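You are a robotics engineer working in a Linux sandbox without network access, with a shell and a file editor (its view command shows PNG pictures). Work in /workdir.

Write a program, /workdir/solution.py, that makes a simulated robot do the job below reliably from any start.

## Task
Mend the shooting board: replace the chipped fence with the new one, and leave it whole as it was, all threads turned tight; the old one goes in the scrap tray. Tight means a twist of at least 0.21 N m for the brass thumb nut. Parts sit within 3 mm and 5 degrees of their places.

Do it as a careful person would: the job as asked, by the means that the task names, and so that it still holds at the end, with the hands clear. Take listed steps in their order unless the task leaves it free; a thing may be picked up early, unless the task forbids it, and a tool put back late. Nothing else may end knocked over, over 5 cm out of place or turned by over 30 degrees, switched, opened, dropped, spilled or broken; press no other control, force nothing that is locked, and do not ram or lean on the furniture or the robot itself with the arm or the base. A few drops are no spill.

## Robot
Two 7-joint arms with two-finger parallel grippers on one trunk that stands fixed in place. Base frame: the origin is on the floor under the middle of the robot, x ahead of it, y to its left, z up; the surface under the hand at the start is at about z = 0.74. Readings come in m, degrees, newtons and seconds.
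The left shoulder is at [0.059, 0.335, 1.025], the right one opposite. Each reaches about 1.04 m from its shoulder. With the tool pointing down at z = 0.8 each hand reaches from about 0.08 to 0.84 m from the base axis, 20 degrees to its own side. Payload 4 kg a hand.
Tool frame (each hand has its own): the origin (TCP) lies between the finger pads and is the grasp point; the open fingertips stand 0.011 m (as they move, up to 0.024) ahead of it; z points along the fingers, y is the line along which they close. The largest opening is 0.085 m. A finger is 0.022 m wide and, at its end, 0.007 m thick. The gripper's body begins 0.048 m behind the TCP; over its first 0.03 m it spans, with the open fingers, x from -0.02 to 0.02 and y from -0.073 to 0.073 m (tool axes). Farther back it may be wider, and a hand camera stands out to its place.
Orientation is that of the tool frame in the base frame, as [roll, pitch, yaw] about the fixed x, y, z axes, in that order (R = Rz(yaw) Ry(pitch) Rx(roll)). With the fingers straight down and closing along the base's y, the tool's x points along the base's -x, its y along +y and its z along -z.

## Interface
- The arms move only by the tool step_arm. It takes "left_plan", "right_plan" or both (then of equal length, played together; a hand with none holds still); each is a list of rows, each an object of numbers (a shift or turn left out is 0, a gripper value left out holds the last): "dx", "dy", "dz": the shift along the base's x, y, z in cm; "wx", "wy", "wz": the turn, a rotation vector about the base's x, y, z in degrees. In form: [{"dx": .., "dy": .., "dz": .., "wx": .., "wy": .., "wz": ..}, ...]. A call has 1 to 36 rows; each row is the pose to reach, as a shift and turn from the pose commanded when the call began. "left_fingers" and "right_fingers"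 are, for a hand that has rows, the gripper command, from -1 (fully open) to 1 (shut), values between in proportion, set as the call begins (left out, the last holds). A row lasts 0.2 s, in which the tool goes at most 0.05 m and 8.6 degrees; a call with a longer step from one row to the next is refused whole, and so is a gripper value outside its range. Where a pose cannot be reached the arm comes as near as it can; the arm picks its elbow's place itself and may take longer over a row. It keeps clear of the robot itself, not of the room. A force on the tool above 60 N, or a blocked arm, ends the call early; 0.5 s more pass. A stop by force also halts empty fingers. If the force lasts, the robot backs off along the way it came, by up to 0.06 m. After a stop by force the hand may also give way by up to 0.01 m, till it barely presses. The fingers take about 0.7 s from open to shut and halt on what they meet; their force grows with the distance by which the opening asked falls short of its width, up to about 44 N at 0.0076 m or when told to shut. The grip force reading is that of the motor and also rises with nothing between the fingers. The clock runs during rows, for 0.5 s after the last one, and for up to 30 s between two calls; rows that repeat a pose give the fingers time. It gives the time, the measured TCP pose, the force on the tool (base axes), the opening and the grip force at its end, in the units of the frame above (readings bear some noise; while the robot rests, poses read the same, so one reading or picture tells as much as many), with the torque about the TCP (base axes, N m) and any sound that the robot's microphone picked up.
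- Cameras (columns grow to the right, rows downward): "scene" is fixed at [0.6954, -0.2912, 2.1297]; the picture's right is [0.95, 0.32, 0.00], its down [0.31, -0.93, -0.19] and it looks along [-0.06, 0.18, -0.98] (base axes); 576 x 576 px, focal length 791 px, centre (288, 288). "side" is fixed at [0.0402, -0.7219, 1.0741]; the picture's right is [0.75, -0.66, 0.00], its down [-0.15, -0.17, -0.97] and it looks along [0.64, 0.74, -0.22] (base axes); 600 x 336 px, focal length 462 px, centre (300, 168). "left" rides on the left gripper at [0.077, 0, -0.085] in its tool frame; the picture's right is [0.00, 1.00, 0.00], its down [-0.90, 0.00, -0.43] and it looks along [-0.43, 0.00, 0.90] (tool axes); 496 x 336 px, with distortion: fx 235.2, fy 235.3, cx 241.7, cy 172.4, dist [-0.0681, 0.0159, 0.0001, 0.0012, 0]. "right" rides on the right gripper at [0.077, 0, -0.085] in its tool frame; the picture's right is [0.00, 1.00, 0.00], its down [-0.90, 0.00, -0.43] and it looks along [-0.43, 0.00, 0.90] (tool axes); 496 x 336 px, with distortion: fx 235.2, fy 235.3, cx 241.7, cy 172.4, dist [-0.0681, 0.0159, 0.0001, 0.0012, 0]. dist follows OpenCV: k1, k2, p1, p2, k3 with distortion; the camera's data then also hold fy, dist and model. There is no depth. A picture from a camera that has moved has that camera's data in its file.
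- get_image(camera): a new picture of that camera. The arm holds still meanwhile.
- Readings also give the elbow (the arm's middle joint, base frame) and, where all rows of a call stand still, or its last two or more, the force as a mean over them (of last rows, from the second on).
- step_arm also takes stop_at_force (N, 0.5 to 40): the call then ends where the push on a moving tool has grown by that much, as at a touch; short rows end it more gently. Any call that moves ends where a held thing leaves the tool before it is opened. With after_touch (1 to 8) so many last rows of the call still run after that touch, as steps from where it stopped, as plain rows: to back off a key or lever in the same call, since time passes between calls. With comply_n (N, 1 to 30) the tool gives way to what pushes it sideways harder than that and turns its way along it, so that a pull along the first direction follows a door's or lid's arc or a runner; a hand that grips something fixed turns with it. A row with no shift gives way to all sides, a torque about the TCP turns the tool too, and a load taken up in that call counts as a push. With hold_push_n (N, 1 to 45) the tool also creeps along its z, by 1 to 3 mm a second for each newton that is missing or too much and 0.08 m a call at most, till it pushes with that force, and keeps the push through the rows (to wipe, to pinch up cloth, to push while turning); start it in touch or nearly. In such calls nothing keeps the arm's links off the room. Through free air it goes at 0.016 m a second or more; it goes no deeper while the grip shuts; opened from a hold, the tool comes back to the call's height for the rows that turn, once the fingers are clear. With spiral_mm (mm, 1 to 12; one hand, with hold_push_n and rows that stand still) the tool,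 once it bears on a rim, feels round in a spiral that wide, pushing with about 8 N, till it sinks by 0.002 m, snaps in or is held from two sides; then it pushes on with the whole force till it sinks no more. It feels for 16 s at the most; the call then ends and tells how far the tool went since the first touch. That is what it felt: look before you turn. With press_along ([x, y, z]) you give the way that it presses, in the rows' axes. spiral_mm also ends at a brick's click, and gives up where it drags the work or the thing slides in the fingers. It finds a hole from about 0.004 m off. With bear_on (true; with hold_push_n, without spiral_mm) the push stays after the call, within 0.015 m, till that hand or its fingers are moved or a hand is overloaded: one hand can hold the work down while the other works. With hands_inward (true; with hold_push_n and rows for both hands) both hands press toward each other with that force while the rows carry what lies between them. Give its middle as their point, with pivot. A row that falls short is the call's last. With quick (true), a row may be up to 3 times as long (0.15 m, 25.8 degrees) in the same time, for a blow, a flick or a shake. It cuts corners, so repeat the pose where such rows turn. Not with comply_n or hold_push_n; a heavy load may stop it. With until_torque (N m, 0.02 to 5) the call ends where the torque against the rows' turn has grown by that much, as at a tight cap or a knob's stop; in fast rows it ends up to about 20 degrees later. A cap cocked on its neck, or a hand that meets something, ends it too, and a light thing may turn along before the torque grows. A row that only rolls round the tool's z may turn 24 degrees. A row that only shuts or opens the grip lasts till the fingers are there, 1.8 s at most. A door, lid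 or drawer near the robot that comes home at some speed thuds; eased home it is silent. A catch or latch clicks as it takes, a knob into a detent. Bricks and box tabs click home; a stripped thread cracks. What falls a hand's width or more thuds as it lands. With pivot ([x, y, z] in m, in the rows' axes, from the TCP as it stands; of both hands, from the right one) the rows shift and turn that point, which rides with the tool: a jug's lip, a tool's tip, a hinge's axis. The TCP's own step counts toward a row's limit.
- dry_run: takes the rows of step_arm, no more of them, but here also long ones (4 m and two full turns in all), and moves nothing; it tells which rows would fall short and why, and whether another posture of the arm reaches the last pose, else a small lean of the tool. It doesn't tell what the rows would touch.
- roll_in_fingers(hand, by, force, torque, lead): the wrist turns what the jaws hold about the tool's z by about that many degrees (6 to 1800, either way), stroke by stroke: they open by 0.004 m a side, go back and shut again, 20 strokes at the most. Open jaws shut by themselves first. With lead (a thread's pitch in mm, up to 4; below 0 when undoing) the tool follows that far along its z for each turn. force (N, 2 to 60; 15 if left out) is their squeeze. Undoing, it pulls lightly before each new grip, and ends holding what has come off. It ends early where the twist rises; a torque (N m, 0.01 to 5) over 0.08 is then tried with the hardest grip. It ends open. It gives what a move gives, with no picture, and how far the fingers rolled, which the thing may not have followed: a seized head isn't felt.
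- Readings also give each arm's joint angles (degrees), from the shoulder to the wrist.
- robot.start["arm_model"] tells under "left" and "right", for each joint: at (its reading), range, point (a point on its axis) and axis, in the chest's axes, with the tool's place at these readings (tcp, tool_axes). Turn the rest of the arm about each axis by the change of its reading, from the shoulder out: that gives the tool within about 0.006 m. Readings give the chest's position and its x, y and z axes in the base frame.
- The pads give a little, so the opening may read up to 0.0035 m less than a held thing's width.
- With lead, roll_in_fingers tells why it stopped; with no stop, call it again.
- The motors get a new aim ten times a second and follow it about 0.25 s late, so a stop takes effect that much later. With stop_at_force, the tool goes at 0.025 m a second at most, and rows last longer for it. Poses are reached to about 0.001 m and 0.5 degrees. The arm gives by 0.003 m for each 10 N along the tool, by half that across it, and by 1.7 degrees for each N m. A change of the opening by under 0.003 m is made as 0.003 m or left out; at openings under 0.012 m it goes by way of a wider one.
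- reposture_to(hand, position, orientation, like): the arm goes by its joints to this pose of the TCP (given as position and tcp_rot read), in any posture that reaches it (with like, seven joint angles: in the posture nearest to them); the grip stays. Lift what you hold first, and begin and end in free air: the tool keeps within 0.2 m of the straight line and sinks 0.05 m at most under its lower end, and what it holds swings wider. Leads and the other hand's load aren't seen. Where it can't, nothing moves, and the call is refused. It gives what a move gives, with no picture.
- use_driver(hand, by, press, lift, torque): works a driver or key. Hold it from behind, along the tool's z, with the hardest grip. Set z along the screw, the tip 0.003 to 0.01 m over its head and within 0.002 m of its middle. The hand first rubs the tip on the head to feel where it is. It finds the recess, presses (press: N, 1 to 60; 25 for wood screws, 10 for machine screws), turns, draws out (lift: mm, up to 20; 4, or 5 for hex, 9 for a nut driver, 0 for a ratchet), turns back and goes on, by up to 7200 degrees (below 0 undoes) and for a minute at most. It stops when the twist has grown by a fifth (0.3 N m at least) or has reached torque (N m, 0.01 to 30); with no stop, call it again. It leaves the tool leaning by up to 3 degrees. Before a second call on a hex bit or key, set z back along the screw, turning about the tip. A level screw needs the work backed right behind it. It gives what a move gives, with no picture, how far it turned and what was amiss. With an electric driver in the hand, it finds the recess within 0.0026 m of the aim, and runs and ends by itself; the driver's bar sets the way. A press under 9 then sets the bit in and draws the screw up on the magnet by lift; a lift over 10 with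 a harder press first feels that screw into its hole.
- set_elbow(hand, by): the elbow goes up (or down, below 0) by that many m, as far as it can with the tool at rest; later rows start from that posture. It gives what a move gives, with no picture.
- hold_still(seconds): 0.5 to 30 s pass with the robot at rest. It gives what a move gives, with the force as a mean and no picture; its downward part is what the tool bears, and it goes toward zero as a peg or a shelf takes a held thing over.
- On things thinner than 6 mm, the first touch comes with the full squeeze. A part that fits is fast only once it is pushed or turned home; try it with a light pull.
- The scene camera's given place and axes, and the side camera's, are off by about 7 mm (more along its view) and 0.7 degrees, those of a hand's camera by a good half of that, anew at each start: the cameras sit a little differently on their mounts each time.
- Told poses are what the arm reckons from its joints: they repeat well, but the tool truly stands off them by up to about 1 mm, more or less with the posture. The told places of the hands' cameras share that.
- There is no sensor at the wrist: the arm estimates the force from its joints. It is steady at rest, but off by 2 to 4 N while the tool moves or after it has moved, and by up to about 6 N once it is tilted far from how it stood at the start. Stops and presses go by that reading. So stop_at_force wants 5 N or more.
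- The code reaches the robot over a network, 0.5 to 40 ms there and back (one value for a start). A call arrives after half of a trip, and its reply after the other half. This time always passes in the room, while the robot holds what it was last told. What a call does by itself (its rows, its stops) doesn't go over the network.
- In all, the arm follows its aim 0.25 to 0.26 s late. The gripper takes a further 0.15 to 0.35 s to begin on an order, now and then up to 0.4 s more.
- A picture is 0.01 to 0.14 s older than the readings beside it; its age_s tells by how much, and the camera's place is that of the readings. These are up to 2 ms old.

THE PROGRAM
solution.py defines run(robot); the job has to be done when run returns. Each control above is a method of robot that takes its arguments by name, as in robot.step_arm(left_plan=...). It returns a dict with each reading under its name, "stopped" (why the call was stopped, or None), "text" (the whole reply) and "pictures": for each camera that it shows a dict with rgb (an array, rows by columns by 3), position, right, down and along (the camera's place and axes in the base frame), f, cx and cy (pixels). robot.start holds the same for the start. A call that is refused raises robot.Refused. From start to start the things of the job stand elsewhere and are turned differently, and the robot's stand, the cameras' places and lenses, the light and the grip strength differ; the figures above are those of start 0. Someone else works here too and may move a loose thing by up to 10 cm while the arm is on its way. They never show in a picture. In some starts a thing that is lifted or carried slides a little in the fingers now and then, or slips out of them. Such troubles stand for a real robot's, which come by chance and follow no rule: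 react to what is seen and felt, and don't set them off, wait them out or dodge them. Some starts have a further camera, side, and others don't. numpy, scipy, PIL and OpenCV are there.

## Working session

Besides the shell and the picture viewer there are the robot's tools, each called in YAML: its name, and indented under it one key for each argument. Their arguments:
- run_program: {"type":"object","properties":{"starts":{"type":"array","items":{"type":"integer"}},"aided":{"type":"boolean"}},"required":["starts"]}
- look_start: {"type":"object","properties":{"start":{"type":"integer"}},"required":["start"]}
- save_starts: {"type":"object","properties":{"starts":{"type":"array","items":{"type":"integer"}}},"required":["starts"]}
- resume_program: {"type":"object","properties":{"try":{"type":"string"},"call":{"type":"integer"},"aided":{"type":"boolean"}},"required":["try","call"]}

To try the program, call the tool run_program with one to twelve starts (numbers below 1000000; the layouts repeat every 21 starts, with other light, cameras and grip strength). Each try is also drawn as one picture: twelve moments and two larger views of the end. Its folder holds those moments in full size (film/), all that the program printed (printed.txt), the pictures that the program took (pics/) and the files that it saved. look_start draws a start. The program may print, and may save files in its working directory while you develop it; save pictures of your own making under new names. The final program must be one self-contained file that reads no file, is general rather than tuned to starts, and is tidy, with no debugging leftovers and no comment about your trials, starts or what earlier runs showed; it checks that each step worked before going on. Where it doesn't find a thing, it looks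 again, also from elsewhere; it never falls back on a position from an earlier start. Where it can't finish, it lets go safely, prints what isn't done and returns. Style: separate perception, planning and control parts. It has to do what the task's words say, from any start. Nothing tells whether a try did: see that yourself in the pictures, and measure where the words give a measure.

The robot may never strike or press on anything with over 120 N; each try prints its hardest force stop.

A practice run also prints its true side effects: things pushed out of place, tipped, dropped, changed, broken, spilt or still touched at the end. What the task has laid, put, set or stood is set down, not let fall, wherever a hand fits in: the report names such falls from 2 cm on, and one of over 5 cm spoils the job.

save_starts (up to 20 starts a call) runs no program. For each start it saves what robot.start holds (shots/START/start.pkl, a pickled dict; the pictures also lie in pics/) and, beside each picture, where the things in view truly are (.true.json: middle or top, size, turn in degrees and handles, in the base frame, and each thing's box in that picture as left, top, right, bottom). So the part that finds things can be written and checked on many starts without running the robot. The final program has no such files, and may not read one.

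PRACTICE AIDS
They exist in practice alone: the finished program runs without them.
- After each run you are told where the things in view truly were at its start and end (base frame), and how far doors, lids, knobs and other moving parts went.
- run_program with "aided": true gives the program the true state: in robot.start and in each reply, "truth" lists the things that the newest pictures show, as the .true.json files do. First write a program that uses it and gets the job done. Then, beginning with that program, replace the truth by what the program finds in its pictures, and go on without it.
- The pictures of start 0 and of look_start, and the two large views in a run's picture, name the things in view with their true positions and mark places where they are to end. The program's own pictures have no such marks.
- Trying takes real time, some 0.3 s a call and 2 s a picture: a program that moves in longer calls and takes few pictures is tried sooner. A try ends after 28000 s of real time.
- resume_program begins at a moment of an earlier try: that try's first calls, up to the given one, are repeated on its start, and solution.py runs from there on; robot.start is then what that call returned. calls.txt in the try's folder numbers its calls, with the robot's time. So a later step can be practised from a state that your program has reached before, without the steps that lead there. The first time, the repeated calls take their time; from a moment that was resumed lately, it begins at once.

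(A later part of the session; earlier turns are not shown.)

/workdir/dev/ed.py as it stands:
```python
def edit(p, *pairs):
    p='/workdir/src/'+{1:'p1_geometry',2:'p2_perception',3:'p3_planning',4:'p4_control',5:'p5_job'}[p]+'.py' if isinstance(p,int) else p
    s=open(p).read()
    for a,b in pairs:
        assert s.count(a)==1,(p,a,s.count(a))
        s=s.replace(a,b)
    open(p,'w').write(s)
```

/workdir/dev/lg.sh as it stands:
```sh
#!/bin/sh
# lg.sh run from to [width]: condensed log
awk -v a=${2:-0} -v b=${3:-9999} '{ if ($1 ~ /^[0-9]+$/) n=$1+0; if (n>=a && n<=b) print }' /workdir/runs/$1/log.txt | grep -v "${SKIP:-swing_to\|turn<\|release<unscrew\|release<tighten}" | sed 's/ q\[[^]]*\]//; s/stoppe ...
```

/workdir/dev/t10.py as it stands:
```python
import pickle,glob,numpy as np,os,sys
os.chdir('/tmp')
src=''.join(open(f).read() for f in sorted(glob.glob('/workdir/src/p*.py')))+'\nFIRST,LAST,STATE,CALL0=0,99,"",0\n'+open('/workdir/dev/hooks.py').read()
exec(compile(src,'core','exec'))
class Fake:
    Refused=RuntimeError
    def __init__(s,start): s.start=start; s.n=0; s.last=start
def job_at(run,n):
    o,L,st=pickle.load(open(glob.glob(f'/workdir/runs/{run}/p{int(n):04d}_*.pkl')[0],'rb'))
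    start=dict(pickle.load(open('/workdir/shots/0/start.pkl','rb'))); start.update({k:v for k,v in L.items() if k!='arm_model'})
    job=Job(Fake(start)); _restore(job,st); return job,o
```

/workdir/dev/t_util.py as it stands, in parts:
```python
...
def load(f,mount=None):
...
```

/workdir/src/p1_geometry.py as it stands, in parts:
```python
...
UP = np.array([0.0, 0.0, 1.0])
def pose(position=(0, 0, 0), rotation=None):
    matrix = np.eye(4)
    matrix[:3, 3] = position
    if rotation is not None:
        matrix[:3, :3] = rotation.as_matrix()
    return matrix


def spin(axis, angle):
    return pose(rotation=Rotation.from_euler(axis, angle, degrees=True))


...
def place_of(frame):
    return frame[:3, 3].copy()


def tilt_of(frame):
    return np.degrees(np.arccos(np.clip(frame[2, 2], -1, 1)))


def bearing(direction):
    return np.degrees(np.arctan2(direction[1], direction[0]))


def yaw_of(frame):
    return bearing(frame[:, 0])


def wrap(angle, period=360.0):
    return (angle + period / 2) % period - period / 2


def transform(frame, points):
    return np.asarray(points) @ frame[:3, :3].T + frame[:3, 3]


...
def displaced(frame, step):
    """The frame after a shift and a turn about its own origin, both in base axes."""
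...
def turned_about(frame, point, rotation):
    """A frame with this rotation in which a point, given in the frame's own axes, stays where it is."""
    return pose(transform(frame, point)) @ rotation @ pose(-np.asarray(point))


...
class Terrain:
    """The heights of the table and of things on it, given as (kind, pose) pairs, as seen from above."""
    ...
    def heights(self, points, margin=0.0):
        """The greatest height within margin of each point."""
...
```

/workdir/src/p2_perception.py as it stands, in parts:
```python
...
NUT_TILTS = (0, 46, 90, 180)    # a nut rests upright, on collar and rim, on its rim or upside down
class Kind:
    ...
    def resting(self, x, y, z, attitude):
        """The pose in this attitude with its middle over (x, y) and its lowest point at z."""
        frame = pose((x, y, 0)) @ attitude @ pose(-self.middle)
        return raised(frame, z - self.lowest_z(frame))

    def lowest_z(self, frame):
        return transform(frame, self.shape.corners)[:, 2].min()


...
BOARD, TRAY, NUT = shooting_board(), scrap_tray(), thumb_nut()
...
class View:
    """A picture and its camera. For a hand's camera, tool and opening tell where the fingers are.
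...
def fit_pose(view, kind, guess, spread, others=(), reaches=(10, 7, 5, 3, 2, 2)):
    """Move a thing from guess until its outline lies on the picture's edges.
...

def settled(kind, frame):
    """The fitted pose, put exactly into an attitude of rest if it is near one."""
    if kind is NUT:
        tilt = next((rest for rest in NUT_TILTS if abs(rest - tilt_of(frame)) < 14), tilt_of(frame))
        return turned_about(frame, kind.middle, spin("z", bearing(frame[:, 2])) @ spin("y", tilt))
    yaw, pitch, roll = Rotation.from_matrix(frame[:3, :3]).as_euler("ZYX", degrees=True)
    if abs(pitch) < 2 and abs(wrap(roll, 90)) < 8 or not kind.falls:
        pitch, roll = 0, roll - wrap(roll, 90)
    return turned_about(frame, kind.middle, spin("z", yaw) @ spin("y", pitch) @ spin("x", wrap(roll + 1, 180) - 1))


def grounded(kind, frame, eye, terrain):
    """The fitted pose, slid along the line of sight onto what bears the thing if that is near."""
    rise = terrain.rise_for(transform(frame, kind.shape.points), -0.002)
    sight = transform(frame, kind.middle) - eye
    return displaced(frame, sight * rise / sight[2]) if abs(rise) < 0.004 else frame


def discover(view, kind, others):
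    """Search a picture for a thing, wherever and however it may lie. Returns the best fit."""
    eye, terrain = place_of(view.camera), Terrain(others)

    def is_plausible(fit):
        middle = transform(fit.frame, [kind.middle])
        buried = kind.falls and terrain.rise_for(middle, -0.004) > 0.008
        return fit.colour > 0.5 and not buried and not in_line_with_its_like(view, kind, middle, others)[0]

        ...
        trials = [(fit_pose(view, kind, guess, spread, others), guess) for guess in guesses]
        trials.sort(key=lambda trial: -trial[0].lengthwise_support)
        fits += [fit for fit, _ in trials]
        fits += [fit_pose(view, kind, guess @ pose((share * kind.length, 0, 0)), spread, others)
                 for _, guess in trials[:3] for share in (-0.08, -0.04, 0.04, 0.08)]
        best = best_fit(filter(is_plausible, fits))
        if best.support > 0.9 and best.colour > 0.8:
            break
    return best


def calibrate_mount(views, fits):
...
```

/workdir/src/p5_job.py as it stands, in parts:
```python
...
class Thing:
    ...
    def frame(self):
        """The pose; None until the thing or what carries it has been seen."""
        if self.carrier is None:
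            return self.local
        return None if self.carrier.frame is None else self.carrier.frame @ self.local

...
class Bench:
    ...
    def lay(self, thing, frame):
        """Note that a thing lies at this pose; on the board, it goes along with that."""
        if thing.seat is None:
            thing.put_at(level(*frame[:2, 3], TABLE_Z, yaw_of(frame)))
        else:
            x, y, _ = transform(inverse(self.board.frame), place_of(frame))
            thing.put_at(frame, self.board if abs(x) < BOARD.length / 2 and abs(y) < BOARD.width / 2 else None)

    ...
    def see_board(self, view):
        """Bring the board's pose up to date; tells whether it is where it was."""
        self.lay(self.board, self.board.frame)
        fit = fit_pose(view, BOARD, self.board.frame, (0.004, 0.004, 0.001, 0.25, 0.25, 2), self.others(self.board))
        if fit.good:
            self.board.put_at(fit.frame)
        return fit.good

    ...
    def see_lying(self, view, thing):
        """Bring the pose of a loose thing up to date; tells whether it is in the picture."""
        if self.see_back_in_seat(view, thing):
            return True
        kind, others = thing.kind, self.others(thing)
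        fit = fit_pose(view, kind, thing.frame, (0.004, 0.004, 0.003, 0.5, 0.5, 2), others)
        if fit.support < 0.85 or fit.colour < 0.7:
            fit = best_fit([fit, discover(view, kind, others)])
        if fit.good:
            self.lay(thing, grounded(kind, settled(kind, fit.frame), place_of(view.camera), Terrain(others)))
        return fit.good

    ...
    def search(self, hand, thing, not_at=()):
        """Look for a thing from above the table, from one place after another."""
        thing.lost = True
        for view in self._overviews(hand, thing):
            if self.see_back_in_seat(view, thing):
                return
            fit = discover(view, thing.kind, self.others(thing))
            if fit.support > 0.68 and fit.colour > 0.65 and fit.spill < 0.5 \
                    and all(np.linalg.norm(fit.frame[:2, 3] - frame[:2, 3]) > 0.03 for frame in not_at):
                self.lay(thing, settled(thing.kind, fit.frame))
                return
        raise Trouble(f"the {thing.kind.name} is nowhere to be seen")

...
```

```bash
cd /workdir && for s in 55 59; do n=$(grep -n "no getting at" runs/026_start$s/log.txt | head -1 | cut -d: -f1); sed -n "$((n-16)),$((n+22))p" runs/026_start$s/log.txt | sed 's/ q\[[^]]*\]//' | cut -c1-230; echo; done;  n=$(grep -n "nowhere" runs/026_start60/log.txt | head -1 | cut -d: -f1); sed -n "$((n-42)),$((n-16))p" runs/026_start60/log.txt | sed 's/ q\[[^]]*\]//' | cut -c1-230
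```

```text
       fit see_load clamping bar s0.96 c0.98/0.00 m[637.9,-170.0,779.8] y1.4 t0 d[-0.7,0.9,0.1,0.0,0.1,0.1]
 349 647s r _inject<travel<slide_on n10 p[645.8,-95.0,860.5] h0 e[0.0,0.4,-0.5,-0.1,-0.1,-0.1] F[1.7,-0.3,-1.3] Tz0.01 o26.1/36  
#### injected drop of clamping bar ['travel', 'slide_on', 'fit_block']
 350 648s r _inject<travel<slide_on n3 p[652.9,-64.2,880.5] h0 e[0.1,0.9,-0.3,-0.0,0.0,-0.2] F[1.8,0.5,0.6] Tz-0.11 o45.5/0  
!!!! Trouble('INJECTED clamping bar')
==== fit the clamping bar at call 350 t=648 real=1000
 351 649s l _inject<travel<park n2 p[384.3,335.7,1035.5] h-0 e[0.2,0.2,0.0,0.3,0.1,-0.2] F[0.1,0.1,1.4] Tz-0.03 o85.3/0  
 352 652s r _inject<travel<_overviews n12 p[662.3,-63.3,967.3] h24 e[0.1,0.0,-0.2,0.3,-0.1,0.2] F[0.4,-0.7,-1.6] Tz0.03 o85.3/0  
 353 PIC right new[670,-35,784]/90/0 bar[658,-64,785]/84/90 nut[630,36,780]/39/0 nut[648,-98,786]/-5/90 chi[646,297,758]/-90/0 board[640,35,781]/-90/0 tray[645,297,756]/-90/0
       fit is_seen_at clamping bar s0.15 c0.00/0.38 m[669.1,-38.1,804.1] y-0.0 t0 d[-0.0,-4.1,0.7,0.0,0.1,-0.2]
       discover clamping bar s1.00 c0.96/0.00 m[652.3,-66.3,769.1] y-0.9 t86 3.3s
 354 657s r _inject<travel<find n5 p[652.8,-66.2,839.8] h-1 e[0.5,0.1,-0.3,-0.1,0.2,-0.2] F[1.1,-0.2,-1.6] Tz0.05 o52.5/0  
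 355 PIC right new[670,-35,784]/90/0 bar[658,-64,785]/84/90 nut[630,36,780]/39/0 nut[648,-98,786]/-5/90 chi[646,297,758]/-90/0 board[640,35,781]/-90/0 tray[645,297,756]/-90/0
       fit is_seen_at clamping bar s0.35 c0.00/0.00 m[668.7,-33.4,803.8] y-0.0 t0 d[-0.5,0.5,0.4,0.0,0.1,-0.1]
       fit see_lying clamping bar s0.56 c0.93/0.00 m[652.1,-64.7,770.9] y-0.2 t86 d[-0.4,1.6,1.8,0.1,-0.7,0.7]
       discover clamping bar s0.93 c0.93/0.00 m[654.1,-63.1,770.0] y1.7 t87 4.4s
!!!! Trouble('there is no getting at the clamping bar')
==== fit the clamping bar at call 355 t=657 real=1020
 356 661s l _inject<travel<park n2 p[384.3,335.6,1035.5] h-0 e[0.2,0.1,0.0,0.3,0.1,-0.2] F[0.5,0.0,1.5] Tz-0.11 o85.3/0  
 357 662s r _inject<travel<find n2 p[653.8,-63.5,840.3] h2 e[-0.3,-0.4,-0.7,-0.1,0.2,-0.1] F[0.5,-0.5,-1.0] Tz0.17 o52.5/0  
 358 PIC right new[670,-35,784]/90/0 bar[658,-64,785]/84/90 nut[630,36,780]/39/0 nut[648,-98,786]/-5/90 chi[646,297,758]/-90/0 board[640,35,781]/-90/0 tray[645,297,756]/-90/0
       fit is_seen_at clamping bar s0.24 c0.00/0.00 m[669.0,-32.6,804.0] y0.0 t0 d[-0.2,1.4,0.7,-0.0,0.2,-0.1]
       fit see_lying clamping bar s0.74 c0.88/0.00 m[654.7,-63.7,770.3] y1.2 t87 d[0.6,-0.6,0.3,-0.1,0.4,-0.4]
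       discover clamping bar s0.90 c0.92/0.00 m[657.3,-63.5,782.8] y0.7 t90 2.7s
 359 666s r _inject<travel<find n2 p[657.5,-63.7,854.5] h1 e[0.2,-0.2,0.7,0.3,-0.2,0.0] F[0.4,0.6,-1.7] Tz0.03 o52.5/0  
 360 PIC right new[670,-35,784]/90/0 bar[658,-64,785]/84/90 nut[630,36,780]/39/0 nut[648,-98,786]/-5/90 chi[646,297,758]/-90/0 board[640,35,781]/-90/0 tray[645,297,756]/-90/0
       fit is_seen_at clamping bar s0.37 c0.00/0.00 m[668.9,-32.5,804.6] y0.1 t0 d[-0.3,1.5,1.2,-0.0,0.3,-0.0]
       fit see_lying clamping bar s0.85 c0.92/0.05 m[656.6,-63.3,782.9] y0.8 t90 d[-0.7,0.1,0.1,0.0,-0.8,0.1]
       discover clamping bar s0.80 c0.93/0.02 m[657.3,-63.3,782.4] y0.8 t89 3.1s
!!!! Trouble('there is no getting at the clamping bar')
==== fit the clamping bar at call 360 t=666 real=1039
 361 670s l _inject<travel<park n2 p[384.3,335.7,1035.6] h-0 e[0.2,0.2,0.1,-0.1,-0.3,-0.2] F[0.2,-0.1,1.3] Tz-0.04 o85.3/0  
 362 671s r _inject<travel<find n2 p[658.1,-62.9,856.1] h1 e[0.3,0.4,-0.3,-0.1,0.2,-0.1] F[0.0,0.9,-1.6] Tz-0.01 o52.5/0  
 363 PIC right new[670,-35,784]/90/0 bar[658,-64,785]/84/90 nut[630,36,780]/39/0 nut[648,-98,786]/-5/90 chi[646,297,758]/-90/0 board[640,35,781]/-90/0 tray[645,297,756]/-90/0
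       fit is_seen_at clamping bar s0.35 c0.00/0.00 m[668.9,-32.4,805.0] y0.1 t0 d[-0.3,1.6,1.6,-0.0,0.3,-0.0]
       fit see_lying clamping bar s0.73 c0.92/0.04 m[657.2,-63.2,784.5] y0.7 t90 d[-0.5,0.1,-0.9,-0.0,1.2,-0.0]
       discover clamping bar s0.78 c0.92/0.05 m[656.4,-63.4,782.9] y0.7 t90 3.2s
!!!! Trouble('there is no getting at the clamping bar')
==== fit the clamping bar at call 363 t=671 real=1051

!!!! Trouble('INJECTED clamping bar')
==== take off the clamping bar at call 135 t=347 real=556
 136 349s r _inject<travel<_overviews n6 p[668.8,-186.3,968.3] h13 e[0.1,0.3,0.8,-0.1,-0.1,-0.0] F[-0.2,0.2,-0.6] Tz-0.12 o85.1/0  
 137 PIC right new[671,-325,752]/111/0 bar[670,-175,779]/-90/0 nut[629,-78,780]/39/0 nut[702,-66,780]/38/0 chi[670,-135,784]/-90/0 board[640,-65,781]/-90/0 tray[645,197,756]/-90/0
       fit is_seen_at clamping bar s0.20 c0.00/0.00 m[668.4,-130.3,803.2] y0.1 t0 d[0.1,4.5,0.1,-0.0,-0.0,-0.1]
       discover clamping bar s1.00 c1.00/0.00 m[663.6,-174.9,765.6] y-0.2 t5 2.6s
 138 353s r _inject<travel<find n5 p[663.6,-174.2,836.1] h-0 e[-0.0,0.7,-0.5,0.3,0.1,-0.0] F[-0.1,-0.6,0.4] Tz0.0 o52.5/0  
 139 PIC right new[671,-325,752]/111/0 bar[670,-175,779]/-90/0 nut[629,-78,780]/39/0 nut[702,-66,780]/38/0 chi[670,-135,784]/-90/0 board[640,-65,781]/-90/0 tray[645,197,756]/-90/0
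       fit is_seen_at clamping bar s0.00 c0.00/0.00 m[668.3,-133.4,803.4] y-0.0 t0 d[-0.0,1.3,0.3,-0.0,0.1,-0.2]
       fit see_lying clamping bar s0.69 c0.98/0.22 m[666.1,-174.9,773.8] y-0.5 t6 d[2.5,0.1,8.2,0.0,0.2,-0.3]
       discover clamping bar s0.74 c0.98/0.18 m[667.4,-174.5,776.5] y-0.2 t4 3.7s
 140 357s r _inject<travel<find n2 p[667.8,-175.3,847.4] h-0 e[0.4,-0.8,-0.1,-0.1,-0.2,0.1] F[0.5,0.1,-1.2] Tz-0.23 o52.5/0  
 141 PIC right new[671,-325,752]/111/0 bar[670,-175,779]/-90/0 nut[629,-78,780]/39/0 nut[702,-66,780]/38/0 chi[670,-135,784]/-90/0 board[640,-65,781]/-90/0 tray[645,197,756]/-90/0
       fit is_seen_at clamping bar s0.00 c0.00/0.00 m[668.2,-132.9,803.4] y0.0 t0 d[-0.0,1.9,0.3,-0.0,0.1,-0.2]
       fit see_lying clamping bar s0.59 c0.96/0.14 m[667.6,-174.0,778.0] y-0.1 t4 d[0.2,0.5,1.6,-0.0,-0.4,0.1]
       discover clamping bar s0.74 c0.95/0.09 m[665.3,-174.9,770.8] y-0.9 t9 2.4s
!!!! Trouble('there is no getting at the clamping bar')
==== take off the clamping bar at call 141 t=357 real=580
 142 360s r _inject<travel<find n2 p[665.4,-174.7,841.8] h-1 e[0.1,0.2,0.0,0.2,0.1,-0.1] F[-0.4,-1.9,-0.9] Tz-0.13 o52.5/0  
 143 PIC right new[671,-325,752]/111/0 bar[670,-175,779]/-90/0 nut[629,-78,780]/39/0 nut[702,-66,780]/38/0 chi[670,-135,784]/-90/0 board[640,-65,781]/-90/0 tray[645,197,756]/-90/0
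       fit is_seen_at clamping bar s0.00 c0.00/0.00 m[668.3,-133.4,803.4] y-0.1 t0 d[-0.0,1.3,0.2,-0.0,0.1,-0.3]
       fit see_lying clamping bar s0.73 c0.97/0.17 m[666.1,-175.2,771.3] y-0.8 t9 d[0.8,-0.3,0.5,0.0,-0.1,0.2]
       discover clamping bar s0.76 c0.98/0.15 m[666.6,-174.9,773.9] y-0.4 t6 2.6s
!!!! Trouble('there is no getting at the clamping bar')
==== take off the clamping bar at call 143 t=360 real=589
 144 364s r _inject<travel<find n2 p[666.9,-174.7,845.1] h-1 e[0.3,0.2,0.2,-0.1,-0.3,-0.1] F[0.3,-2.6,-0.7] Tz-0.14 o52.5/0  
 145 PIC right new[671,-325,752]/111/0 bar[670,-175,779]/-90/0 nut[629,-78,780]/39/0 nut[702,-66,780]/38/0 chi[670,-135,784]/-90/0 board[640,-65,781]/-90/0 tray[645,197,756]/-90/0
       fit is_seen_at clamping bar s0.00 c0.00/0.00 m[668.2,-132.9,803.4] y0.0 t0 d[-0.0,1.8,0.3,-0.0,0.1,-0.2]
       fit see_lying clamping bar s0.72 c0.97/0.18 m[667.6,-174.4,774.9] y-0.4 t6 d[1.0,0.6,1.0,0.0,0.0,-0.0]
       discover clamping bar s0.88 c1.00/0.11 m[668.0,-173.9,779.0] y0.2 t1 2.5s
 146 369s r _inject<set_fingers<drag n1 p[666.8,-174.7,844.8] h-1 e[0.0,0.1,-0.2,-0.1,-0.1,-0.1] F[0.4,-2.6,-0.8] Tz-0.15 o0.0/34  
 147 370s r _inject<travel<drag n2 p[668.3,-174.1,836.4] h0 e[0.1,-0.2,-0.0,0.1,0.0,0.1] F[-1.3,0.4,-0.2] Tz0.05 o0.0/33  
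 148 373s r _inject<move<touch_down n11 p[667.7,-173.1,809.8] h0 e[-0.5,0.8,-0.0,0.1,0.0,0.1] F[-0.6,1.2,2.4] Tz0.14 o0.0/34  stopped in row 11 (right hand): the force on the tool changed by as much as was asked; the commanded pos
 149 374s r _inject<ease_down<touch_down n1 p[667.7,-173.1,809.8] h0 e[-0.5,0.8,1.5,0.1,0.0,0.1] F[-1.2,1.2,5.4] Tz0.14 o0.0/32  
 150 374s r _inject<ease_down<touch_down n1 p[667.7,-173.1,809.8] h0 e[-0.5,0.8,3.0,0.1,0.0,0.1] F[-1.6,1.0,6.8] Tz0.14 o0.0/32  
 151 375s r _inject<move<drag n2 p[667.7,-173.1,809.8] h0 e[-0.5,0.8,2.0,0.1,0.0,0.1] F[-1.1,1.1,5.3] Tz0.14 o0.0/32  
 152 378s r _inject<move<drag n12 p[658.1,-211.7,809.7] h0 e[0.5,0.8,1.9,0.2,-0.1,0.2] F[1.4,1.0,3.4] Tz-0.07 o0.0/31  
 153 379s r _inject<move<drag n2 p[657.3,-211.7,837.6] h0 e[-0.3,0.8,-0.2,0.1,-0.1,0.1] F[0.3,-0.4,-0.9] Tz0.02 o0.0/34  
 154 381s r _inject<travel<find n2 p[657.3,-212.1,850.2] h0 e[-0.3,0.4,-0.1,0.0,-0.1,0.1] F[-0.1,0.2,-1.5] Tz-0.14 o52.2/0  

 344 PIC right new[620,-85,784]/90/0 bar[620,-84,803]/-90/0 nut[580,-13,780]/42/0 nut[649,-14,780]/40/0 chi[595,247,758]/-90/0 board[590,-15,781]/-90/0 tray[595,247,756]/-90/0
       fit see_board shooting board s0.99 c0.99/0.00 m[591.1,-15.5,756.0] y0.1 t0 d[-0.1,-0.1,0.0,0.0,-0.0,0.0]
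       fit is_seen_at clamping bar s0.98 c0.98/0.00 m[621.3,-84.7,804.5] y0.0 t0 d[0.1,0.7,1.5,0.0,-0.4,-0.1]
==== screw on and tighten the far nut at call 344 t=600 real=991
 345 602s r _inject<travel<find n5 p[651.0,-16.6,855.2] h28 e[-0.1,-0.2,0.6,0.0,0.4,0.0] F[0.2,0.2,0.1] Tz0.05 o55.4/0  
 346 PIC right new[620,-85,784]/90/0 bar[620,-84,803]/-90/0 nut[580,-13,780]/42/0 nut[649,-14,780]/40/0 chi[595,247,758]/-90/0 board[590,-15,781]/-90/0 tray[595,247,756]/-90/0
       fit see_lying thumb nut s0.97 c1.00/0.00 m[649.9,-14.8,779.7] y-107.7 t0 d[-1.2,1.5,-0.9,-0.0,0.0,-0.0]
 347 605s r _inject<travel<reach_down n2 p[650.2,-14.6,831.8] h28 e[-0.1,0.0,-0.3,-0.0,-0.1,-0.2] F[0.9,-1.0,-0.3] Tz0.08 o47.5/0  
 348 607s r _inject<move<reach_down n8 p[650.5,-14.6,798.1] h28 e[0.2,0.0,-0.3,0.0,-0.1,-0.2] F[-0.3,0.0,0.1] Tz-0.13 o47.5/0  
 349 609s r _inject<set_fingers<grip n1 p[650.5,-14.5,798.4] h28 e[0.2,0.1,-0.0,0.0,-0.1,-0.2] F[-0.5,0.3,0.0] Tz-0.12 o29.2/39  
 350 610s r _inject<lift<take n1 p[650.5,-14.5,798.4] h28 e[0.0,0.0,-0.0,0.0,-0.1,-0.2] F[-0.4,0.1,0.0] Tz-0.11 o29.2/39  
 351 611s r _inject<move<lift n5 p[651.0,-14.3,817.3] h28 e[0.5,0.2,-0.0,0.1,-0.2,-0.2] F[0.7,-0.4,-1.7] Tz-0.18 o29.2/39  
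 352 PIC right new[620,-85,784]/90/0 bar[620,-84,803]/-90/0 nut[580,-13,780]/42/0 nut[650,-15,800]/41/0 chi[595,247,758]/-90/0 board[590,-15,781]/-90/0 tray[595,247,756]/-90/0
       fit see_load thumb nut s0.99 c1.00/0.00 m[650.9,-15.5,799.7] y28.2 t0 d[0.1,-1.1,0.1,0.0,-0.0,0.0]
 353 614s r _inject<travel<slide_on n8 p[667.4,-69.8,868.0] h24 e[0.2,0.4,0.9,0.1,0.0,0.2] F[1.3,-0.3,-0.7] Tz0.05 o29.2/38  
#### injected drop of thumb nut ['travel', 'slide_on', 'start_thread']
 354 615s r _inject<travel<slide_on n2 p[671.9,-84.1,867.4] h22 e[0.5,0.0,0.3,-0.0,0.0,0.2] F[0.9,-1.1,0.5] Tz0.02 o49.3/0  
!!!! Trouble('INJECTED thumb nut')
==== screw on and tighten the far nut at call 354 t=615 real=1022
 355 617s r _inject<travel<_overviews n6 p[672.1,-84.9,968.4] h22 e[0.4,0.4,0.9,0.0,-0.1,0.1] F[0.2,-0.5,0.3] Tz-0.01 o85.3/0  
 356 PIC right new[620,-85,784]/90/0 bar[620,-84,803]/-90/0 nut[580,-13,780]/42/0 nut[644,-727,41]/-93/90 chi[595,247,758]/-90/0 board[590,-15,781]/-90/0 tray[595,247,756]/-90/0
       discover thumb nut s0.75 c0.60/0.11 m[483.5,-163.5,759.0] y150.7 t50 1.5s
 357 620s r _inject<travel<_overviews n7 p[513.1,-50.3,1084.6] h0 e[-0.1,-0.3,0.1,0.3,0.2,0.1] F[-1.1,-0.4,2.6] Tz-0.28 o85.3/0 thud, thud, thud 
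 358 PIC right new[620,-85,784]/90/0 bar[620,-84,803]/-90/0 nut[580,-13,780]/42/0 nut[917,-1096,15]/-34/90 chi[595,247,758]/-90/0 board[590,-15,781]/-90/0 tray[595,247,756]/-90/0
       discover thumb nut s0.33 c0.95/0.00 m[510.6,-166.5,753.5] y180.0 t44 2.7s
 359 624s r _inject<travel<_overviews n6 p[594.0,-200.3,1083.9] h-0 e[0.8,-0.3,-0.6,-0.1,0.1,-0.0] F[-0.4,-0.1,1.8] Tz-0.11 o85.3/0  
 360 PIC right new[620,-85,784]/90/0 bar[620,-84,803]/-90/0 nut[580,-13,780]/42/0 nut[968,-1130,15]/146/90 chi[595,247,758]/-90/0 tray[595,247,756]/-90/0 board[590,-15,781]/-90/0
```

```bash
cd /workdir && cat > dev/t13.py <<'E'
# replay see_lying / search on logged pictures, compare with the truth
exec(open('/workdir/dev/t10.py').read())
import re,random,collections,time
cases=[]
for log in sorted(sum([glob.glob(f'/workdir/runs/{r}/log.txt') for r in sys.argv[1:]],[])):
    run=log.split('/')[3]; n=None; seen=set(); drop=False
    for line in open(log):
        m=re.match(r' *(\d+) PIC (right|left)',line)
        if m: n=int(m[1])
        elif re.match(r' *\d+ ',line): n=None
        if line.startswith('!!!!'): drop=True
        m=re.match(r' +(fit see_lying|discover) (thumb nut|clamping bar|chipped fence|new fence)',line)
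        if m and n and n not in seen: seen.add(n); cases.append((run,n,m[1],m[2]))
random.seed(2); random.shuffle(cases)
cases=cases[int(os.environ.get('A',0)):int(os.environ.get('B',200))]
out={}
for run,n,how,name in cases:
    job,o=job_at(run,n); b=job.bench
    c=list(o['pictures'])[0]; h=getattr(job,c).hand
    if not h.calibrated: continue
    v=View(o['pictures'][c],h.mount,h.frame,h.opening)
    ths=[t for t in b.things if t.kind.name==name]
    if how=='discover': th=next((t for t in ths if t.lost),ths[0])
    else: th=min(ths,key=lambda t:np.linalg.norm(place_of(t.frame)-transform(h.frame,(0,0,.07))))
    if how=='discover':
        b._overviews=lambda hand,thing:iter([v])
        try: b.search(h,th); ok=True
        except Trouble: ok=False
    else: ok=bool(b.see_lying(v,th))
    T=[t for t in o['truth'] if 'centre' in t and t['name'].endswith(name)]
    res=None
    if ok and T:
        m=transform(th.frame,UP*th.kind.height/2); t=min(T,key=lambda t:np.linalg.norm(m-t['centre']))
        e=(m-t['centre'])*1e3; tl=tilt_of(th.frame)
        dt=abs(tl-t['tilt']) if th.kind is NUT else abs(abs(wrap(tl,180))-abs(wrap(t['tilt'],180)))
        res=(round(np.hypot(*e[:2]),1),round(e[2],1),round(dt),t['tilt'])
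    out[run,n,how,name]=res
pickle.dump(out,open('/tmp/'+os.environ.get('OUT','o')+'.pkl','wb'))
E
(A=0 B=220 OUT=old1 timeout 560 python3 dev/t13.py '025_*' '026_*' &  A=220 B=440 OUT=old2 timeout 560 python3 dev/t13.py '025_*' '026_*'; wait); ls -la /tmp/old?.pkl
```

```text
-rw-r--r-- 1 agent agent 17577 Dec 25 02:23 /tmp/old1.pkl
-rw-r--r-- 1 agent agent 17289 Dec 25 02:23 /tmp/old2.pkl
```

```bash
cd /workdir && cp -r src old/src_026 && python3 - <<'E'
exec(open('/workdir/dev/ed.py').read())
s=open('/workdir/src/p2_perception.py').read()
a=s.index('def settled('); b=s.index('def discover(')
s=s[:a]+'''def resting_like(kind, frame, eye, terrain):
    """The pose of rest, on what lies under the thing, that looks most like this one from eye."""
    if kind is NUT:
        tilt = min(NUT_TILTS, key=lambda rest: abs(rest - tilt_of(frame)))
        attitude = spin("z", bearing(frame[:, 2])) @ spin("y", tilt)
    else:
        yaw, _, roll = Rotation.from_matrix(frame[:3, :3]).as_euler("ZYX", degrees=True)
        attitude = spin("z", yaw) @ spin("x", 90 * (abs(wrap(roll, 180)) > 45))
    middle = transform(frame, kind.middle)
    rest = kind.resting(*middle[:2], terrain.heights([middle], -0.005)[0], attitude)
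    rise, sight = transform(rest, kind.middle)[2] - middle[2], middle - eye
    return displaced(rest, sight * (1, 1, 0) * rise / sight[2])


def settled(view, kind, fit, others):
    """The fit made again for a part that lies flat on what is under it, unless that suits the picture worse."""
    if not kind.falls:
        return fit
    eye, terrain = place_of(view.camera), Terrain(others)
    rest = fit_pose(view, kind, resting_like(kind, fit.frame, eye, terrain), np.repeat([0.002, 0.5], 3), others,
                    reaches=(5, 3, 2, 2))
    if rest.merit < fit.merit - 0.12:
        upside_down = kind is not NUT and fit.frame[2, 2] < 0    # a block is the same either way up
        fit.frame = turned_about(fit.frame, kind.middle, pose(-place_of(fit.frame)) @ fit.frame
                                 @ spin("x", 180 * upside_down))
        return fit
    flat = resting_like(kind, rest.frame, eye, terrain)
    if abs(transform(flat, kind.middle)[2] - transform(rest.frame, kind.middle)[2]) < 0.003:
        rest.frame = flat
    return rest


'''+s[b:]
open('/workdir/src/p2_perception.py','w').write(s)
edit(2,('''            break
    return best
''','''            break
    return best if best.frame is None else settled(view, kind, best, others)
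'''))
edit(5,('''        fit = fit_pose(view, kind, thing.frame, (0.004, 0.004, 0.003, 0.5, 0.5, 2), others)
''','''        fit = settled(view, kind, fit_pose(view, kind, thing.frame, (0.004, 0.004, 0.003, 0.5, 0.5, 2), others), others)
'''),
('''grounded(kind, settled(kind, fit.frame), place_of(view.camera), Terrain(others)))''','''fit.frame)'''),
('''self.lay(thing, settled(thing.kind, fit.frame))''','''self.lay(thing, fit.frame)'''))
E
cat > dev/t13c.py <<'E'
import pickle,sys,numpy as np
def L(p): return {**pickle.load(open(f'/tmp/{p}1.pkl','rb')),**pickle.load(open(f'/tmp/{p}2.pkl','rb'))}
A,B=L(sys.argv[1]),L(sys.argv[2])
def bad(k,r): 
    return r is not None and (r[0]>(8 if k[2]=='discover' else 4) or abs(r[1])>(6 if k[2]=='discover' else 3.5) or r[2]>5)
for name,D in((sys.argv[1],A),(sys.argv[2],B)):
    for how in('discover','fit see_lying'):
        K=[k for k in D if k[2]==how]; R=[D[k] for k in K if D[k]]
        print(name,how,len(K),'found',len(R),'bad',sum(bad(k,D[k]) for k in K),'med',np.median(np.abs(R),axis=0)[:3],'p90',np.percentile(np.abs(R),90,axis=0)[:3])
for k in sorted(B):
    if k in A and (bad(k,B[k]) or (B[k] is None and A[k] is not None and not bad(k,A[k]))): print(k,A[k] and tuple(map(float,A[k])),'->',B[k] and tuple(map(float,B[k])))
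E
(A=0 B=220 OUT=new1 timeout 560 python3 dev/t13.py '025_*' '026_*' &  A=220 B=440 OUT=new2 timeout 560 python3 dev/t13.py '025_*' '026_*'; wait); python3 dev/t13c.py old new
```

```text
old discover 145 found 110 bad 10 med [1.9 1.2 0. ] p90 [3.81 4.91 3.1 ]
old fit see_lying 295 found 291 bad 10 med [1.5 0.5 0. ] p90 [2.7 1.4 0. ]
new discover 145 found 109 bad 13 med [1.6 0.6 0. ] p90 [3.22 1.92 4.  ]
new fit see_lying 295 found 291 bad 14 med [1.5 0.5 0. ] p90 [2.7 1.4 0. ]
('025_start34', 144, 'discover', 'thumb nut') (1.9, -3.9, 180.0, 180.0) -> (1.8, 1.2, 180.0, 180.0)
('025_start35', 157, 'fit see_lying', 'thumb nut') (1.4, -0.8, 0.0, 0.0) -> (2.4, -7.2, 0.0, 0.0)
('025_start43', 69, 'fit see_lying', 'thumb nut') (0.7, -2.0, 0.0, 0.0) -> (3.4, -7.7, 0.0, 0.0)
('025_start44', 258, 'fit see_lying', 'new fence') (2.8, 0.5, 0.0, 90.0) -> (3.6, 3.7, 1.0, 90.0)
('025_start45', 300, 'fit see_lying', 'new fence') (6.4, 0.0, 0.0, 0.0) -> (6.3, 0.0, 0.0, 0.0)
('025_start47', 119, 'discover', 'thumb nut') (2.2, -6.0, 0.0, 0.0) -> (2.2, -7.7, 0.0, 0.0)
('025_start48', 428, 'discover', 'thumb nut') (1.7, -3.6, 180.0, 180.0) -> (1.9, 1.2, 180.0, 180.0)
('025_start48', 474, 'fit see_lying', 'thumb nut') (4.6, 1.2, 0.0, 0.0) -> (4.7, 1.2, 0.0, 0.0)
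('025_start49', 191, 'fit see_lying', 'new fence') (17.3, 0.0, 0.0, 0.0) -> (17.3, 0.0, 0.0, 0.0)
('025_start49', 352, 'discover', 'thumb nut') (5.2, 1.5, 0.0, 90.0) -> (5.2, 1.2, 6.0, 90.0)
('025_start51', 193, 'discover', 'clamping bar') (5.8, 0.8, 0.0, 0.0) -> None
('025_start51', 209, 'discover', 'clamping bar') (673.4, -12.5, 89.0, 0.0) -> (673.4, -12.5, 89.0, 0.0)
('025_start51', 230, 'discover', 'clamping bar') (673.8, -12.8, 89.0, 0.0) -> (673.8, -12.8, 89.0, 0.0)
('026_start34', 158, 'discover', 'clamping bar') (3.3, -10.2, 4.0, 0.0) -> (3.3, -10.2, 4.0, 0.0)
('026_start38', 454, 'fit see_lying', 'thumb nut') (4.7, 1.3, 0.0, 90.0) -> (4.8, 1.3, 0.0, 90.0)
('026_start54', 64, 'discover', 'thumb nut') (4.3, -8.4, 0.0, 0.0) -> (3.6, -7.3, 0.0, 0.0)
('026_start54', 66, 'fit see_lying', 'thumb nut') (2.6, -3.0, 0.0, 0.0) -> (4.6, -7.3, 0.0, 0.0)
('026_start55', 353, 'discover', 'clamping bar') (6.1, -15.9, 4.0, 90.0) -> (6.1, -15.9, 4.0, 90.0)
('026_start55', 355, 'fit see_lying', 'clamping bar') (4.0, -15.0, 3.0, 90.0) -> (4.0, -15.0, 3.0, 90.0)
('026_start56', 174, 'discover', 'thumb nut') (2.6, -4.9, 180.0, 180.0) -> (2.6, 0.9, 180.0, 180.0)
('026_start56', 245, 'fit see_lying', 'new fence') (13.9, 0.0, 0.0, 0.0) -> (13.9, 0.0, 0.0, 0.0)
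('026_start56', 362, 'fit see_lying', 'thumb nut') (8.4, -4.7, 90.0, 90.0) -> (8.4, -4.7, 90.0, 90.0)
('026_start56', 407, 'discover', 'thumb nut') (3.1, -1.6, 0.0, 0.0) -> (3.6, -7.1, 0.0, 0.0)
('026_start58', 203, 'fit see_lying', 'chipped fence') (204.7, 0.2, 0.0, 0.0) -> (204.7, 0.2, 1.0, 0.0)
('026_start58', 427, 'fit see_lying', 'thumb nut') (8.2, -5.0, 90.0, 90.0) -> (6.6, -7.0, 86.0, 90.0)
('026_start58', 444, 'fit see_lying', 'thumb nut') (4.7, 1.0, 0.0, 0.0) -> (4.7, 1.0, 0.0, 0.0)
('026_start59', 137, 'discover', 'clamping bar') (6.4, -13.4, 5.0, 0.0) -> (6.4, -13.4, 5.0, 0.0)
('026_start60', 416, 'discover', 'thumb nut') (150.9, -27.7, 46.0, 0.0) -> (151.0, -27.7, 46.0, 0.0)
```

```bash
cd /workdir && python3 - <<'E'
exec(open('/workdir/dev/ed.py').read())
s=open('/workdir/src/p2_perception.py').read()
a=s.index('def resting_like('); b=s.index('def discover(')
s=s[:a]+'''def resting_like(kind, frame, eye, terrain):
    """The pose of rest that looks most like this one from eye. On a stud or a brink the height stays as seen."""
    if kind is NUT:
        tilt = min(NUT_TILTS, key=lambda rest: abs(rest - tilt_of(frame)))
        attitude = spin("z", bearing(frame[:, 2])) @ spin("y", tilt)
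    else:
        attitude = spin("z", yaw_of(frame)) @ spin("x", 90 * (abs(frame[2, 1]) > abs(frame[2, 2])))
    middle, rest = transform(frame, kind.middle), turned_about(frame, kind.middle, attitude)
    low, high = (terrain.heights([middle], margin)[0] for margin in (-0.005, 0.003))
    return displaced(rest, (middle - eye) / (middle - eye)[2] * (low - kind.lowest_z(rest)) * (low == high))


def settled(view, kind, fit, others):
    """The fit made again for a part at rest on what is under it, unless the part is seen to be propped up."""
    if not kind.falls:
        return fit
    eye, terrain = place_of(view.camera), Terrain(others)
    guess = resting_like(kind, fit.frame, eye, terrain)
    rest = fit_pose(view, kind, guess, np.repeat([0.002, 0.5], 3), others, reaches=(5, 3, 2, 2))
    sunk = transform(fit.frame, kind.middle)[2] < transform(guess, kind.middle)[2] - 0.004
    if sunk or rest.merit > fit.merit - 0.12:
        rest.frame = resting_like(kind, rest.frame, eye, terrain)
        return rest
    if kind is not NUT and fit.frame[2, 2] < 0:    # a block is the same either way up
        fit.frame = fit.frame @ pose(kind.middle) @ spin("x", 180) @ pose(-kind.middle)
    return fit


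'''+s[b:]
open('/workdir/src/p2_perception.py','w').write(s)
E
(A=0 B=220 OUT=new1 timeout 560 python3 dev/t13.py '025_*' '026_*' &  A=220 B=440 OUT=new2 timeout 560 python3 dev/t13.py '025_*' '026_*'; wait); python3 dev/t13c.py old new
```

```text
old discover 145 found 110 bad 10 med [1.9 1.2 0. ] p90 [3.81 4.91 3.1 ]
old fit see_lying 295 found 291 bad 10 med [1.5 0.5 0. ] p90 [2.7 1.4 0. ]
new discover 145 found 107 bad 7 med [1.6 0.5 0. ] p90 [2.74 1.7  3.  ]
new fit see_lying 295 found 291 bad 8 med [1.5 0.4 0. ] p90 [2.7 1.3 0. ]
('025_start34', 144, 'discover', 'thumb nut') (1.9, -3.9, 180.0, 180.0) -> (1.8, 1.2, 180.0, 180.0)
('025_start45', 300, 'fit see_lying', 'new fence') (6.4, 0.0, 0.0, 0.0) -> (6.3, 0.0, 0.0, 0.0)
('025_start48', 428, 'discover', 'thumb nut') (1.7, -3.6, 180.0, 180.0) -> (1.9, 1.2, 180.0, 180.0)
('025_start48', 474, 'fit see_lying', 'thumb nut') (4.6, 1.2, 0.0, 0.0) -> (4.7, 1.2, 0.0, 0.0)
('025_start49', 191, 'fit see_lying', 'new fence') (17.3, 0.0, 0.0, 0.0) -> (17.3, 0.0, 0.0, 0.0)
('025_start49', 352, 'discover', 'thumb nut') (5.2, 1.5, 0.0, 90.0) -> (5.2, 1.2, 6.0, 90.0)
('025_start51', 193, 'discover', 'clamping bar') (5.8, 0.8, 0.0, 0.0) -> None
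('025_start51', 209, 'discover', 'clamping bar') (673.4, -12.5, 89.0, 0.0) -> (673.4, -12.5, 89.0, 0.0)
('025_start51', 230, 'discover', 'clamping bar') (673.8, -12.8, 89.0, 0.0) -> (673.8, -12.8, 89.0, 0.0)
('026_start38', 454, 'fit see_lying', 'thumb nut') (4.7, 1.3, 0.0, 90.0) -> (4.8, 1.3, 0.0, 90.0)
('026_start54', 64, 'discover', 'thumb nut') (4.3, -8.4, 0.0, 0.0) -> (3.8, -7.7, 0.0, 0.0)
('026_start56', 174, 'discover', 'thumb nut') (2.6, -4.9, 180.0, 180.0) -> (2.6, 0.9, 180.0, 180.0)
('026_start56', 245, 'fit see_lying', 'new fence') (13.9, 0.0, 0.0, 0.0) -> (13.9, 0.0, 0.0, 0.0)
('026_start56', 362, 'fit see_lying', 'thumb nut') (8.4, -4.7, 90.0, 90.0) -> (8.4, -4.7, 90.0, 90.0)
('026_start58', 427, 'fit see_lying', 'thumb nut') (8.2, -5.0, 90.0, 90.0) -> (6.6, -7.0, 86.0, 90.0)
('026_start58', 444, 'fit see_lying', 'thumb nut') (4.7, 1.0, 0.0, 0.0) -> (4.7, 1.0, 0.0, 0.0)
```

```bash
cd /workdir && dev/lg.sh 026_start56 358 376 220 | grep -v "is_seen"; echo; dev/lg.sh 026_start58 423 436 220
```

```text
 358 635s r _inject<ease_down<touch_down n1 p[678.0,-223.8,792.4] h72 e[0.4,0.3,2.8,0.4,-0.4,-0.1] F[-2.7,-4.0,10.9] Tz0.01 o29.9/44  
 359 636s r _inject<move<set_down n2 p[678.0,-223.8,792.5] h72 e[0.4,0.3,0.6,0.2,-0.3,-0.1] F[-1.5,-3.6,8.2] Tz0.03 o29.9/44  
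 360 637s r _inject<set_fingers<release n1 p[678.1,-223.9,791.9] h72 e[0.5,0.2,0.0,-0.2,-0.1,-0.1] F[-0.1,-3.9,4.1] Tz-0.04 o40.9/0  
 361 638s r _inject<move<back_off n5 p[661.2,-273.2,810.6] h72 e[-0.2,0.1,0.1,-0.3,-0.2,-0.1] F[-0.3,-1.9,4.0] Tz-0.2 o40.9/0  
 362 PIC right new[718,-136,784]/-90/0 bar[719,-135,803]/-90/0 nut[677,-76,780]/12/0 nut[690,-204,786]/162/90 chi[695,197,758]/-90/0 board[689,-65,781]/-90/0 tray[695,197,756]/-90/0
       fit see_lying nut s0.43 c0.75/0.00 m[682.7,-207.1,788.4] y14.5 t90 d[0.6,-0.6,0.7,0.0,-0.0,0.0]
       discover nut s0.83 c1.00/0.17 m[687.2,-209.3,779.0] y-0.8 t3 1.0s
 363 644s r _inject<travel<find n22 p[686.8,-211.3,855.9] h11 e[0.5,0.3,0.6,-0.0,-0.0,-0.0] F[0.8,-2.3,4.7] Tz0.08 o55.7/0  
 364 PIC right new[718,-136,784]/-90/0 bar[719,-135,803]/-90/0 nut[677,-76,780]/12/0 nut[690,-204,786]/162/90 chi[695,197,758]/-90/0 board[689,-65,781]/-90/0 tray[695,197,756]/-90/0
       fit see_lying nut s0.37 c0.42/0.11 m[687.9,-213.0,780.5] y-141.4 t0 d[1.7,-1.4,-0.8,0.0,-0.0,0.0]
       discover nut s0.77 c0.82/0.00 m[688.5,-204.6,786.8] y-172.8 t91 1.0s
 365 649s r _inject<travel<reach_down n12 p[691.4,-196.8,842.0] h72 e[-0.1,-0.3,-0.5,-0.1,0.0,0.1] F[2.5,-1.5,3.5] Tz-0.04 o47.6/0  
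 366 651s r _inject<move<reach_down n9 p[691.9,-196.4,804.6] h72 e[0.4,0.1,-0.2,-0.1,0.0,0.0] F[-0.9,-1.5,2.7] Tz0.17 o47.6/0  
 367 653s r _inject<set_fingers<grip n1 p[691.9,-196.4,804.9] h72 e[0.4,0.1,0.1,0.0,0.0,0.0] F[-1.3,-1.5,2.6] Tz0.17 o28.7/44  
 368 654s r _inject<lift<take n1 p[691.9,-196.4,804.9] h72 e[0.0,0.0,0.0,-0.0,-0.1,0.1] F[-1.0,-1.5,2.6] Tz0.16 o28.7/44  
 369 655s r _inject<move<lift n5 p[691.8,-196.5,823.5] h72 e[-0.1,-0.1,-0.3,-0.0,-0.1,0.1] F[2.7,-2.7,1.6] Tz0.0 o28.7/44  
 370 PIC right new[718,-136,784]/-90/0 bar[719,-135,803]/-90/0 nut[677,-76,780]/12/0 nut[689,-204,805]/162/90 chi[695,197,758]/-90/0 board[689,-65,781]/-90/0 tray[695,197,756]/-90/0
       fit see_load nut s0.94 c0.69/0.00 m[688.0,-204.1,805.7] y-45.5 t90 d[-1.2,0.7,-0.6,-0.1,0.0,0.0]
 371 660s r _inject<travel<carry_over n20 p[654.1,-203.3,823.6] h13 e[-0.2,-0.5,0.0,-0.1,0.1,0.1] F[0.0,-5.5,5.4] Tz0.76 o28.7/44  
 372 PIC right new[718,-136,784]/-90/0 bar[719,-135,803]/-90/0 nut[677,-76,780]/12/0 nut[674,-198,818]/179/0 chi[695,197,758]/-90/0 board[689,-65,781]/-90/0 tray[695,197,756]/-90/0
       fit see_load nut s1.00 c1.00/0.00 m[669.6,-199.7,815.4] y12.7 t0 d[-1.6,-1.6,0.2,0.0,-0.1,0.0]
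 373 664s r _inject<move<touch_down n16 p[656.5,-201.5,788.3] h13 e[0.9,0.0,0.1,0.3,-0.5,-0.0] F[0.9,-2.5,5.2] Tz0.44 o28.7/44  STOP16 the force on the tool changed by as much as was asked
 374 665s r _inject<ease_down<touch_down n1 p[656.4,-201.6,788.3] h13 e[0.8,-0.1,1.6,0.4,-0.7,0.1] F[0.8,-2.5,7.0] Tz0.39 o28.7/43  
 375 666s r _inject<ease_down<touch_down n1 p[656.4,-201.6,788.2] h13 e[0.8,-0.1,3.0,0.4,-0.9,0.1] F[-0.5,-2.8,10.3] Tz0.4 o28.7/44  
 376 666s r _inject<move<set_down n2 p[656.4,-201.6,788.3] h13 e[0.8,-0.1,0.6,0.4,-0.7,0.1] F[1.0,-2.6,7.4] Tz0.41 o28.7/43  

 423 716s r _inject<ease_down<touch_down n1 p[689.7,-272.5,793.0] h97 e[-0.0,0.0,3.0,0.2,0.0,0.0] F[0.3,-0.7,5.0] Tz0.22 o29.6/42  
 424 716s r _inject<move<set_down n2 p[689.8,-272.5,793.0] h97 e[0.1,0.0,0.5,0.1,0.1,-0.1] F[1.3,-0.6,2.5] Tz0.19 o29.6/42  
 425 718s r _inject<set_fingers<release n1 p[689.8,-272.7,791.6] h97 e[0.1,-0.2,-0.9,0.1,0.1,-0.1] F[1.6,-0.7,-1.0] Tz0.2 o40.3/0  
 426 721s r _inject<move<back_off n5 p[694.7,-323.2,811.3] h97 e[-1.6,0.6,0.1,0.1,-0.0,-0.3] F[2.6,1.0,-0.4] Tz0.29 o40.3/0  
 427 PIC right new[718,-185,784]/90/0 bar[720,-186,803]/89/180 nut[681,-115,780]/35/0 nut[693,-250,786]/-175/90 chi[696,147,758]/-98/0 board[689,-115,781]/-90/0
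       fit see_lying nut s0.40 c0.82/0.00 m[687.2,-254.7,786.2] y42.0 t90 d[0.6,-0.4,-1.2,0.0,-0.0,0.0]
       discover nut s0.68 c1.00/0.08 m[692.0,-256.5,779.0] y0.5 t4 0.9s
 428 728s r _inject<travel<find n26 p[692.1,-258.0,855.6] h7 e[-0.1,0.2,0.6,0.1,0.0,0.3] F[0.2,-0.7,-0.4] Tz-0.04 o55.7/0  
 429 PIC right new[718,-185,784]/90/0 bar[720,-186,803]/89/180 nut[681,-115,780]/35/0 nut[693,-250,786]/-175/90 chi[696,147,758]/-98/0 board[689,-115,781]/-90/0 tray[695,147,756]/-90/0
       fit see_lying nut s0.41 c0.46/0.00 m[692.0,-256.5,781.6] y83.8 t0 d[-0.2,1.7,0.5,0.0,0.0,0.0]
       discover nut s0.91 c0.83/0.00 m[696.5,-251.7,788.5] y-9.1 t90 0.8s
 430 733s r _inject<travel<reach_down n15 p[695.2,-243.5,842.2] h93 e[-0.3,-0.3,0.0,-0.2,-0.2,-0.2] F[0.1,-3.0,-1.7] Tz-0.09 o47.6/0  
 431 735s r _inject<move<reach_down n9 p[695.6,-243.3,804.0] h93 e[0.1,-0.1,-0.5,-0.2,-0.2,-0.3] F[-0.7,-1.2,-0.4] Tz0.19 o47.6/0  
 432 736s r _inject<set_fingers<grip n1 p[695.5,-242.9,804.2] h93 e[-0.0,0.3,-0.3,0.1,0.1,0.2] F[-0.4,-0.9,0.0] Tz0.11 o29.3/42  
 433 737s r _inject<lift<take n1 p[695.5,-242.9,804.2] h93 e[0.0,0.0,-0.3,0.1,0.1,0.2] F[-0.3,-0.9,0.0] Tz0.11 o29.3/42  
 434 738s r _inject<move<lift n5 p[695.8,-243.1,822.5] h93 e[0.3,-0.2,-0.6,0.1,0.1,0.1] F[0.0,-1.2,-3.6] Tz-0.22 o29.3/42  
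 435 PIC right new[718,-185,784]/90/0 bar[720,-186,803]/89/180 nut[681,-115,780]/35/0 nut[697,-251,805]/-177/90 chi[696,147,758]/-98/0 board[689,-115,781]/-90/0 tray[695,147,756]/-90/0
       fit see_load nut s0.94 c0.75/0.00 m[695.5,-252.4,805.6] y-82.6 t90 d[-0.8,-0.5,-0.1,-0.0,-0.0,-0.0]
 436 742s r _inject<travel<carry_over n13 p[684.9,-262.3,808.7] h98 e[0.2,-0.5,-0.5,-0.1,-0.2,-0.0] F[2.0,1.0,-2.4] Tz0.22 o29.3/42  
```

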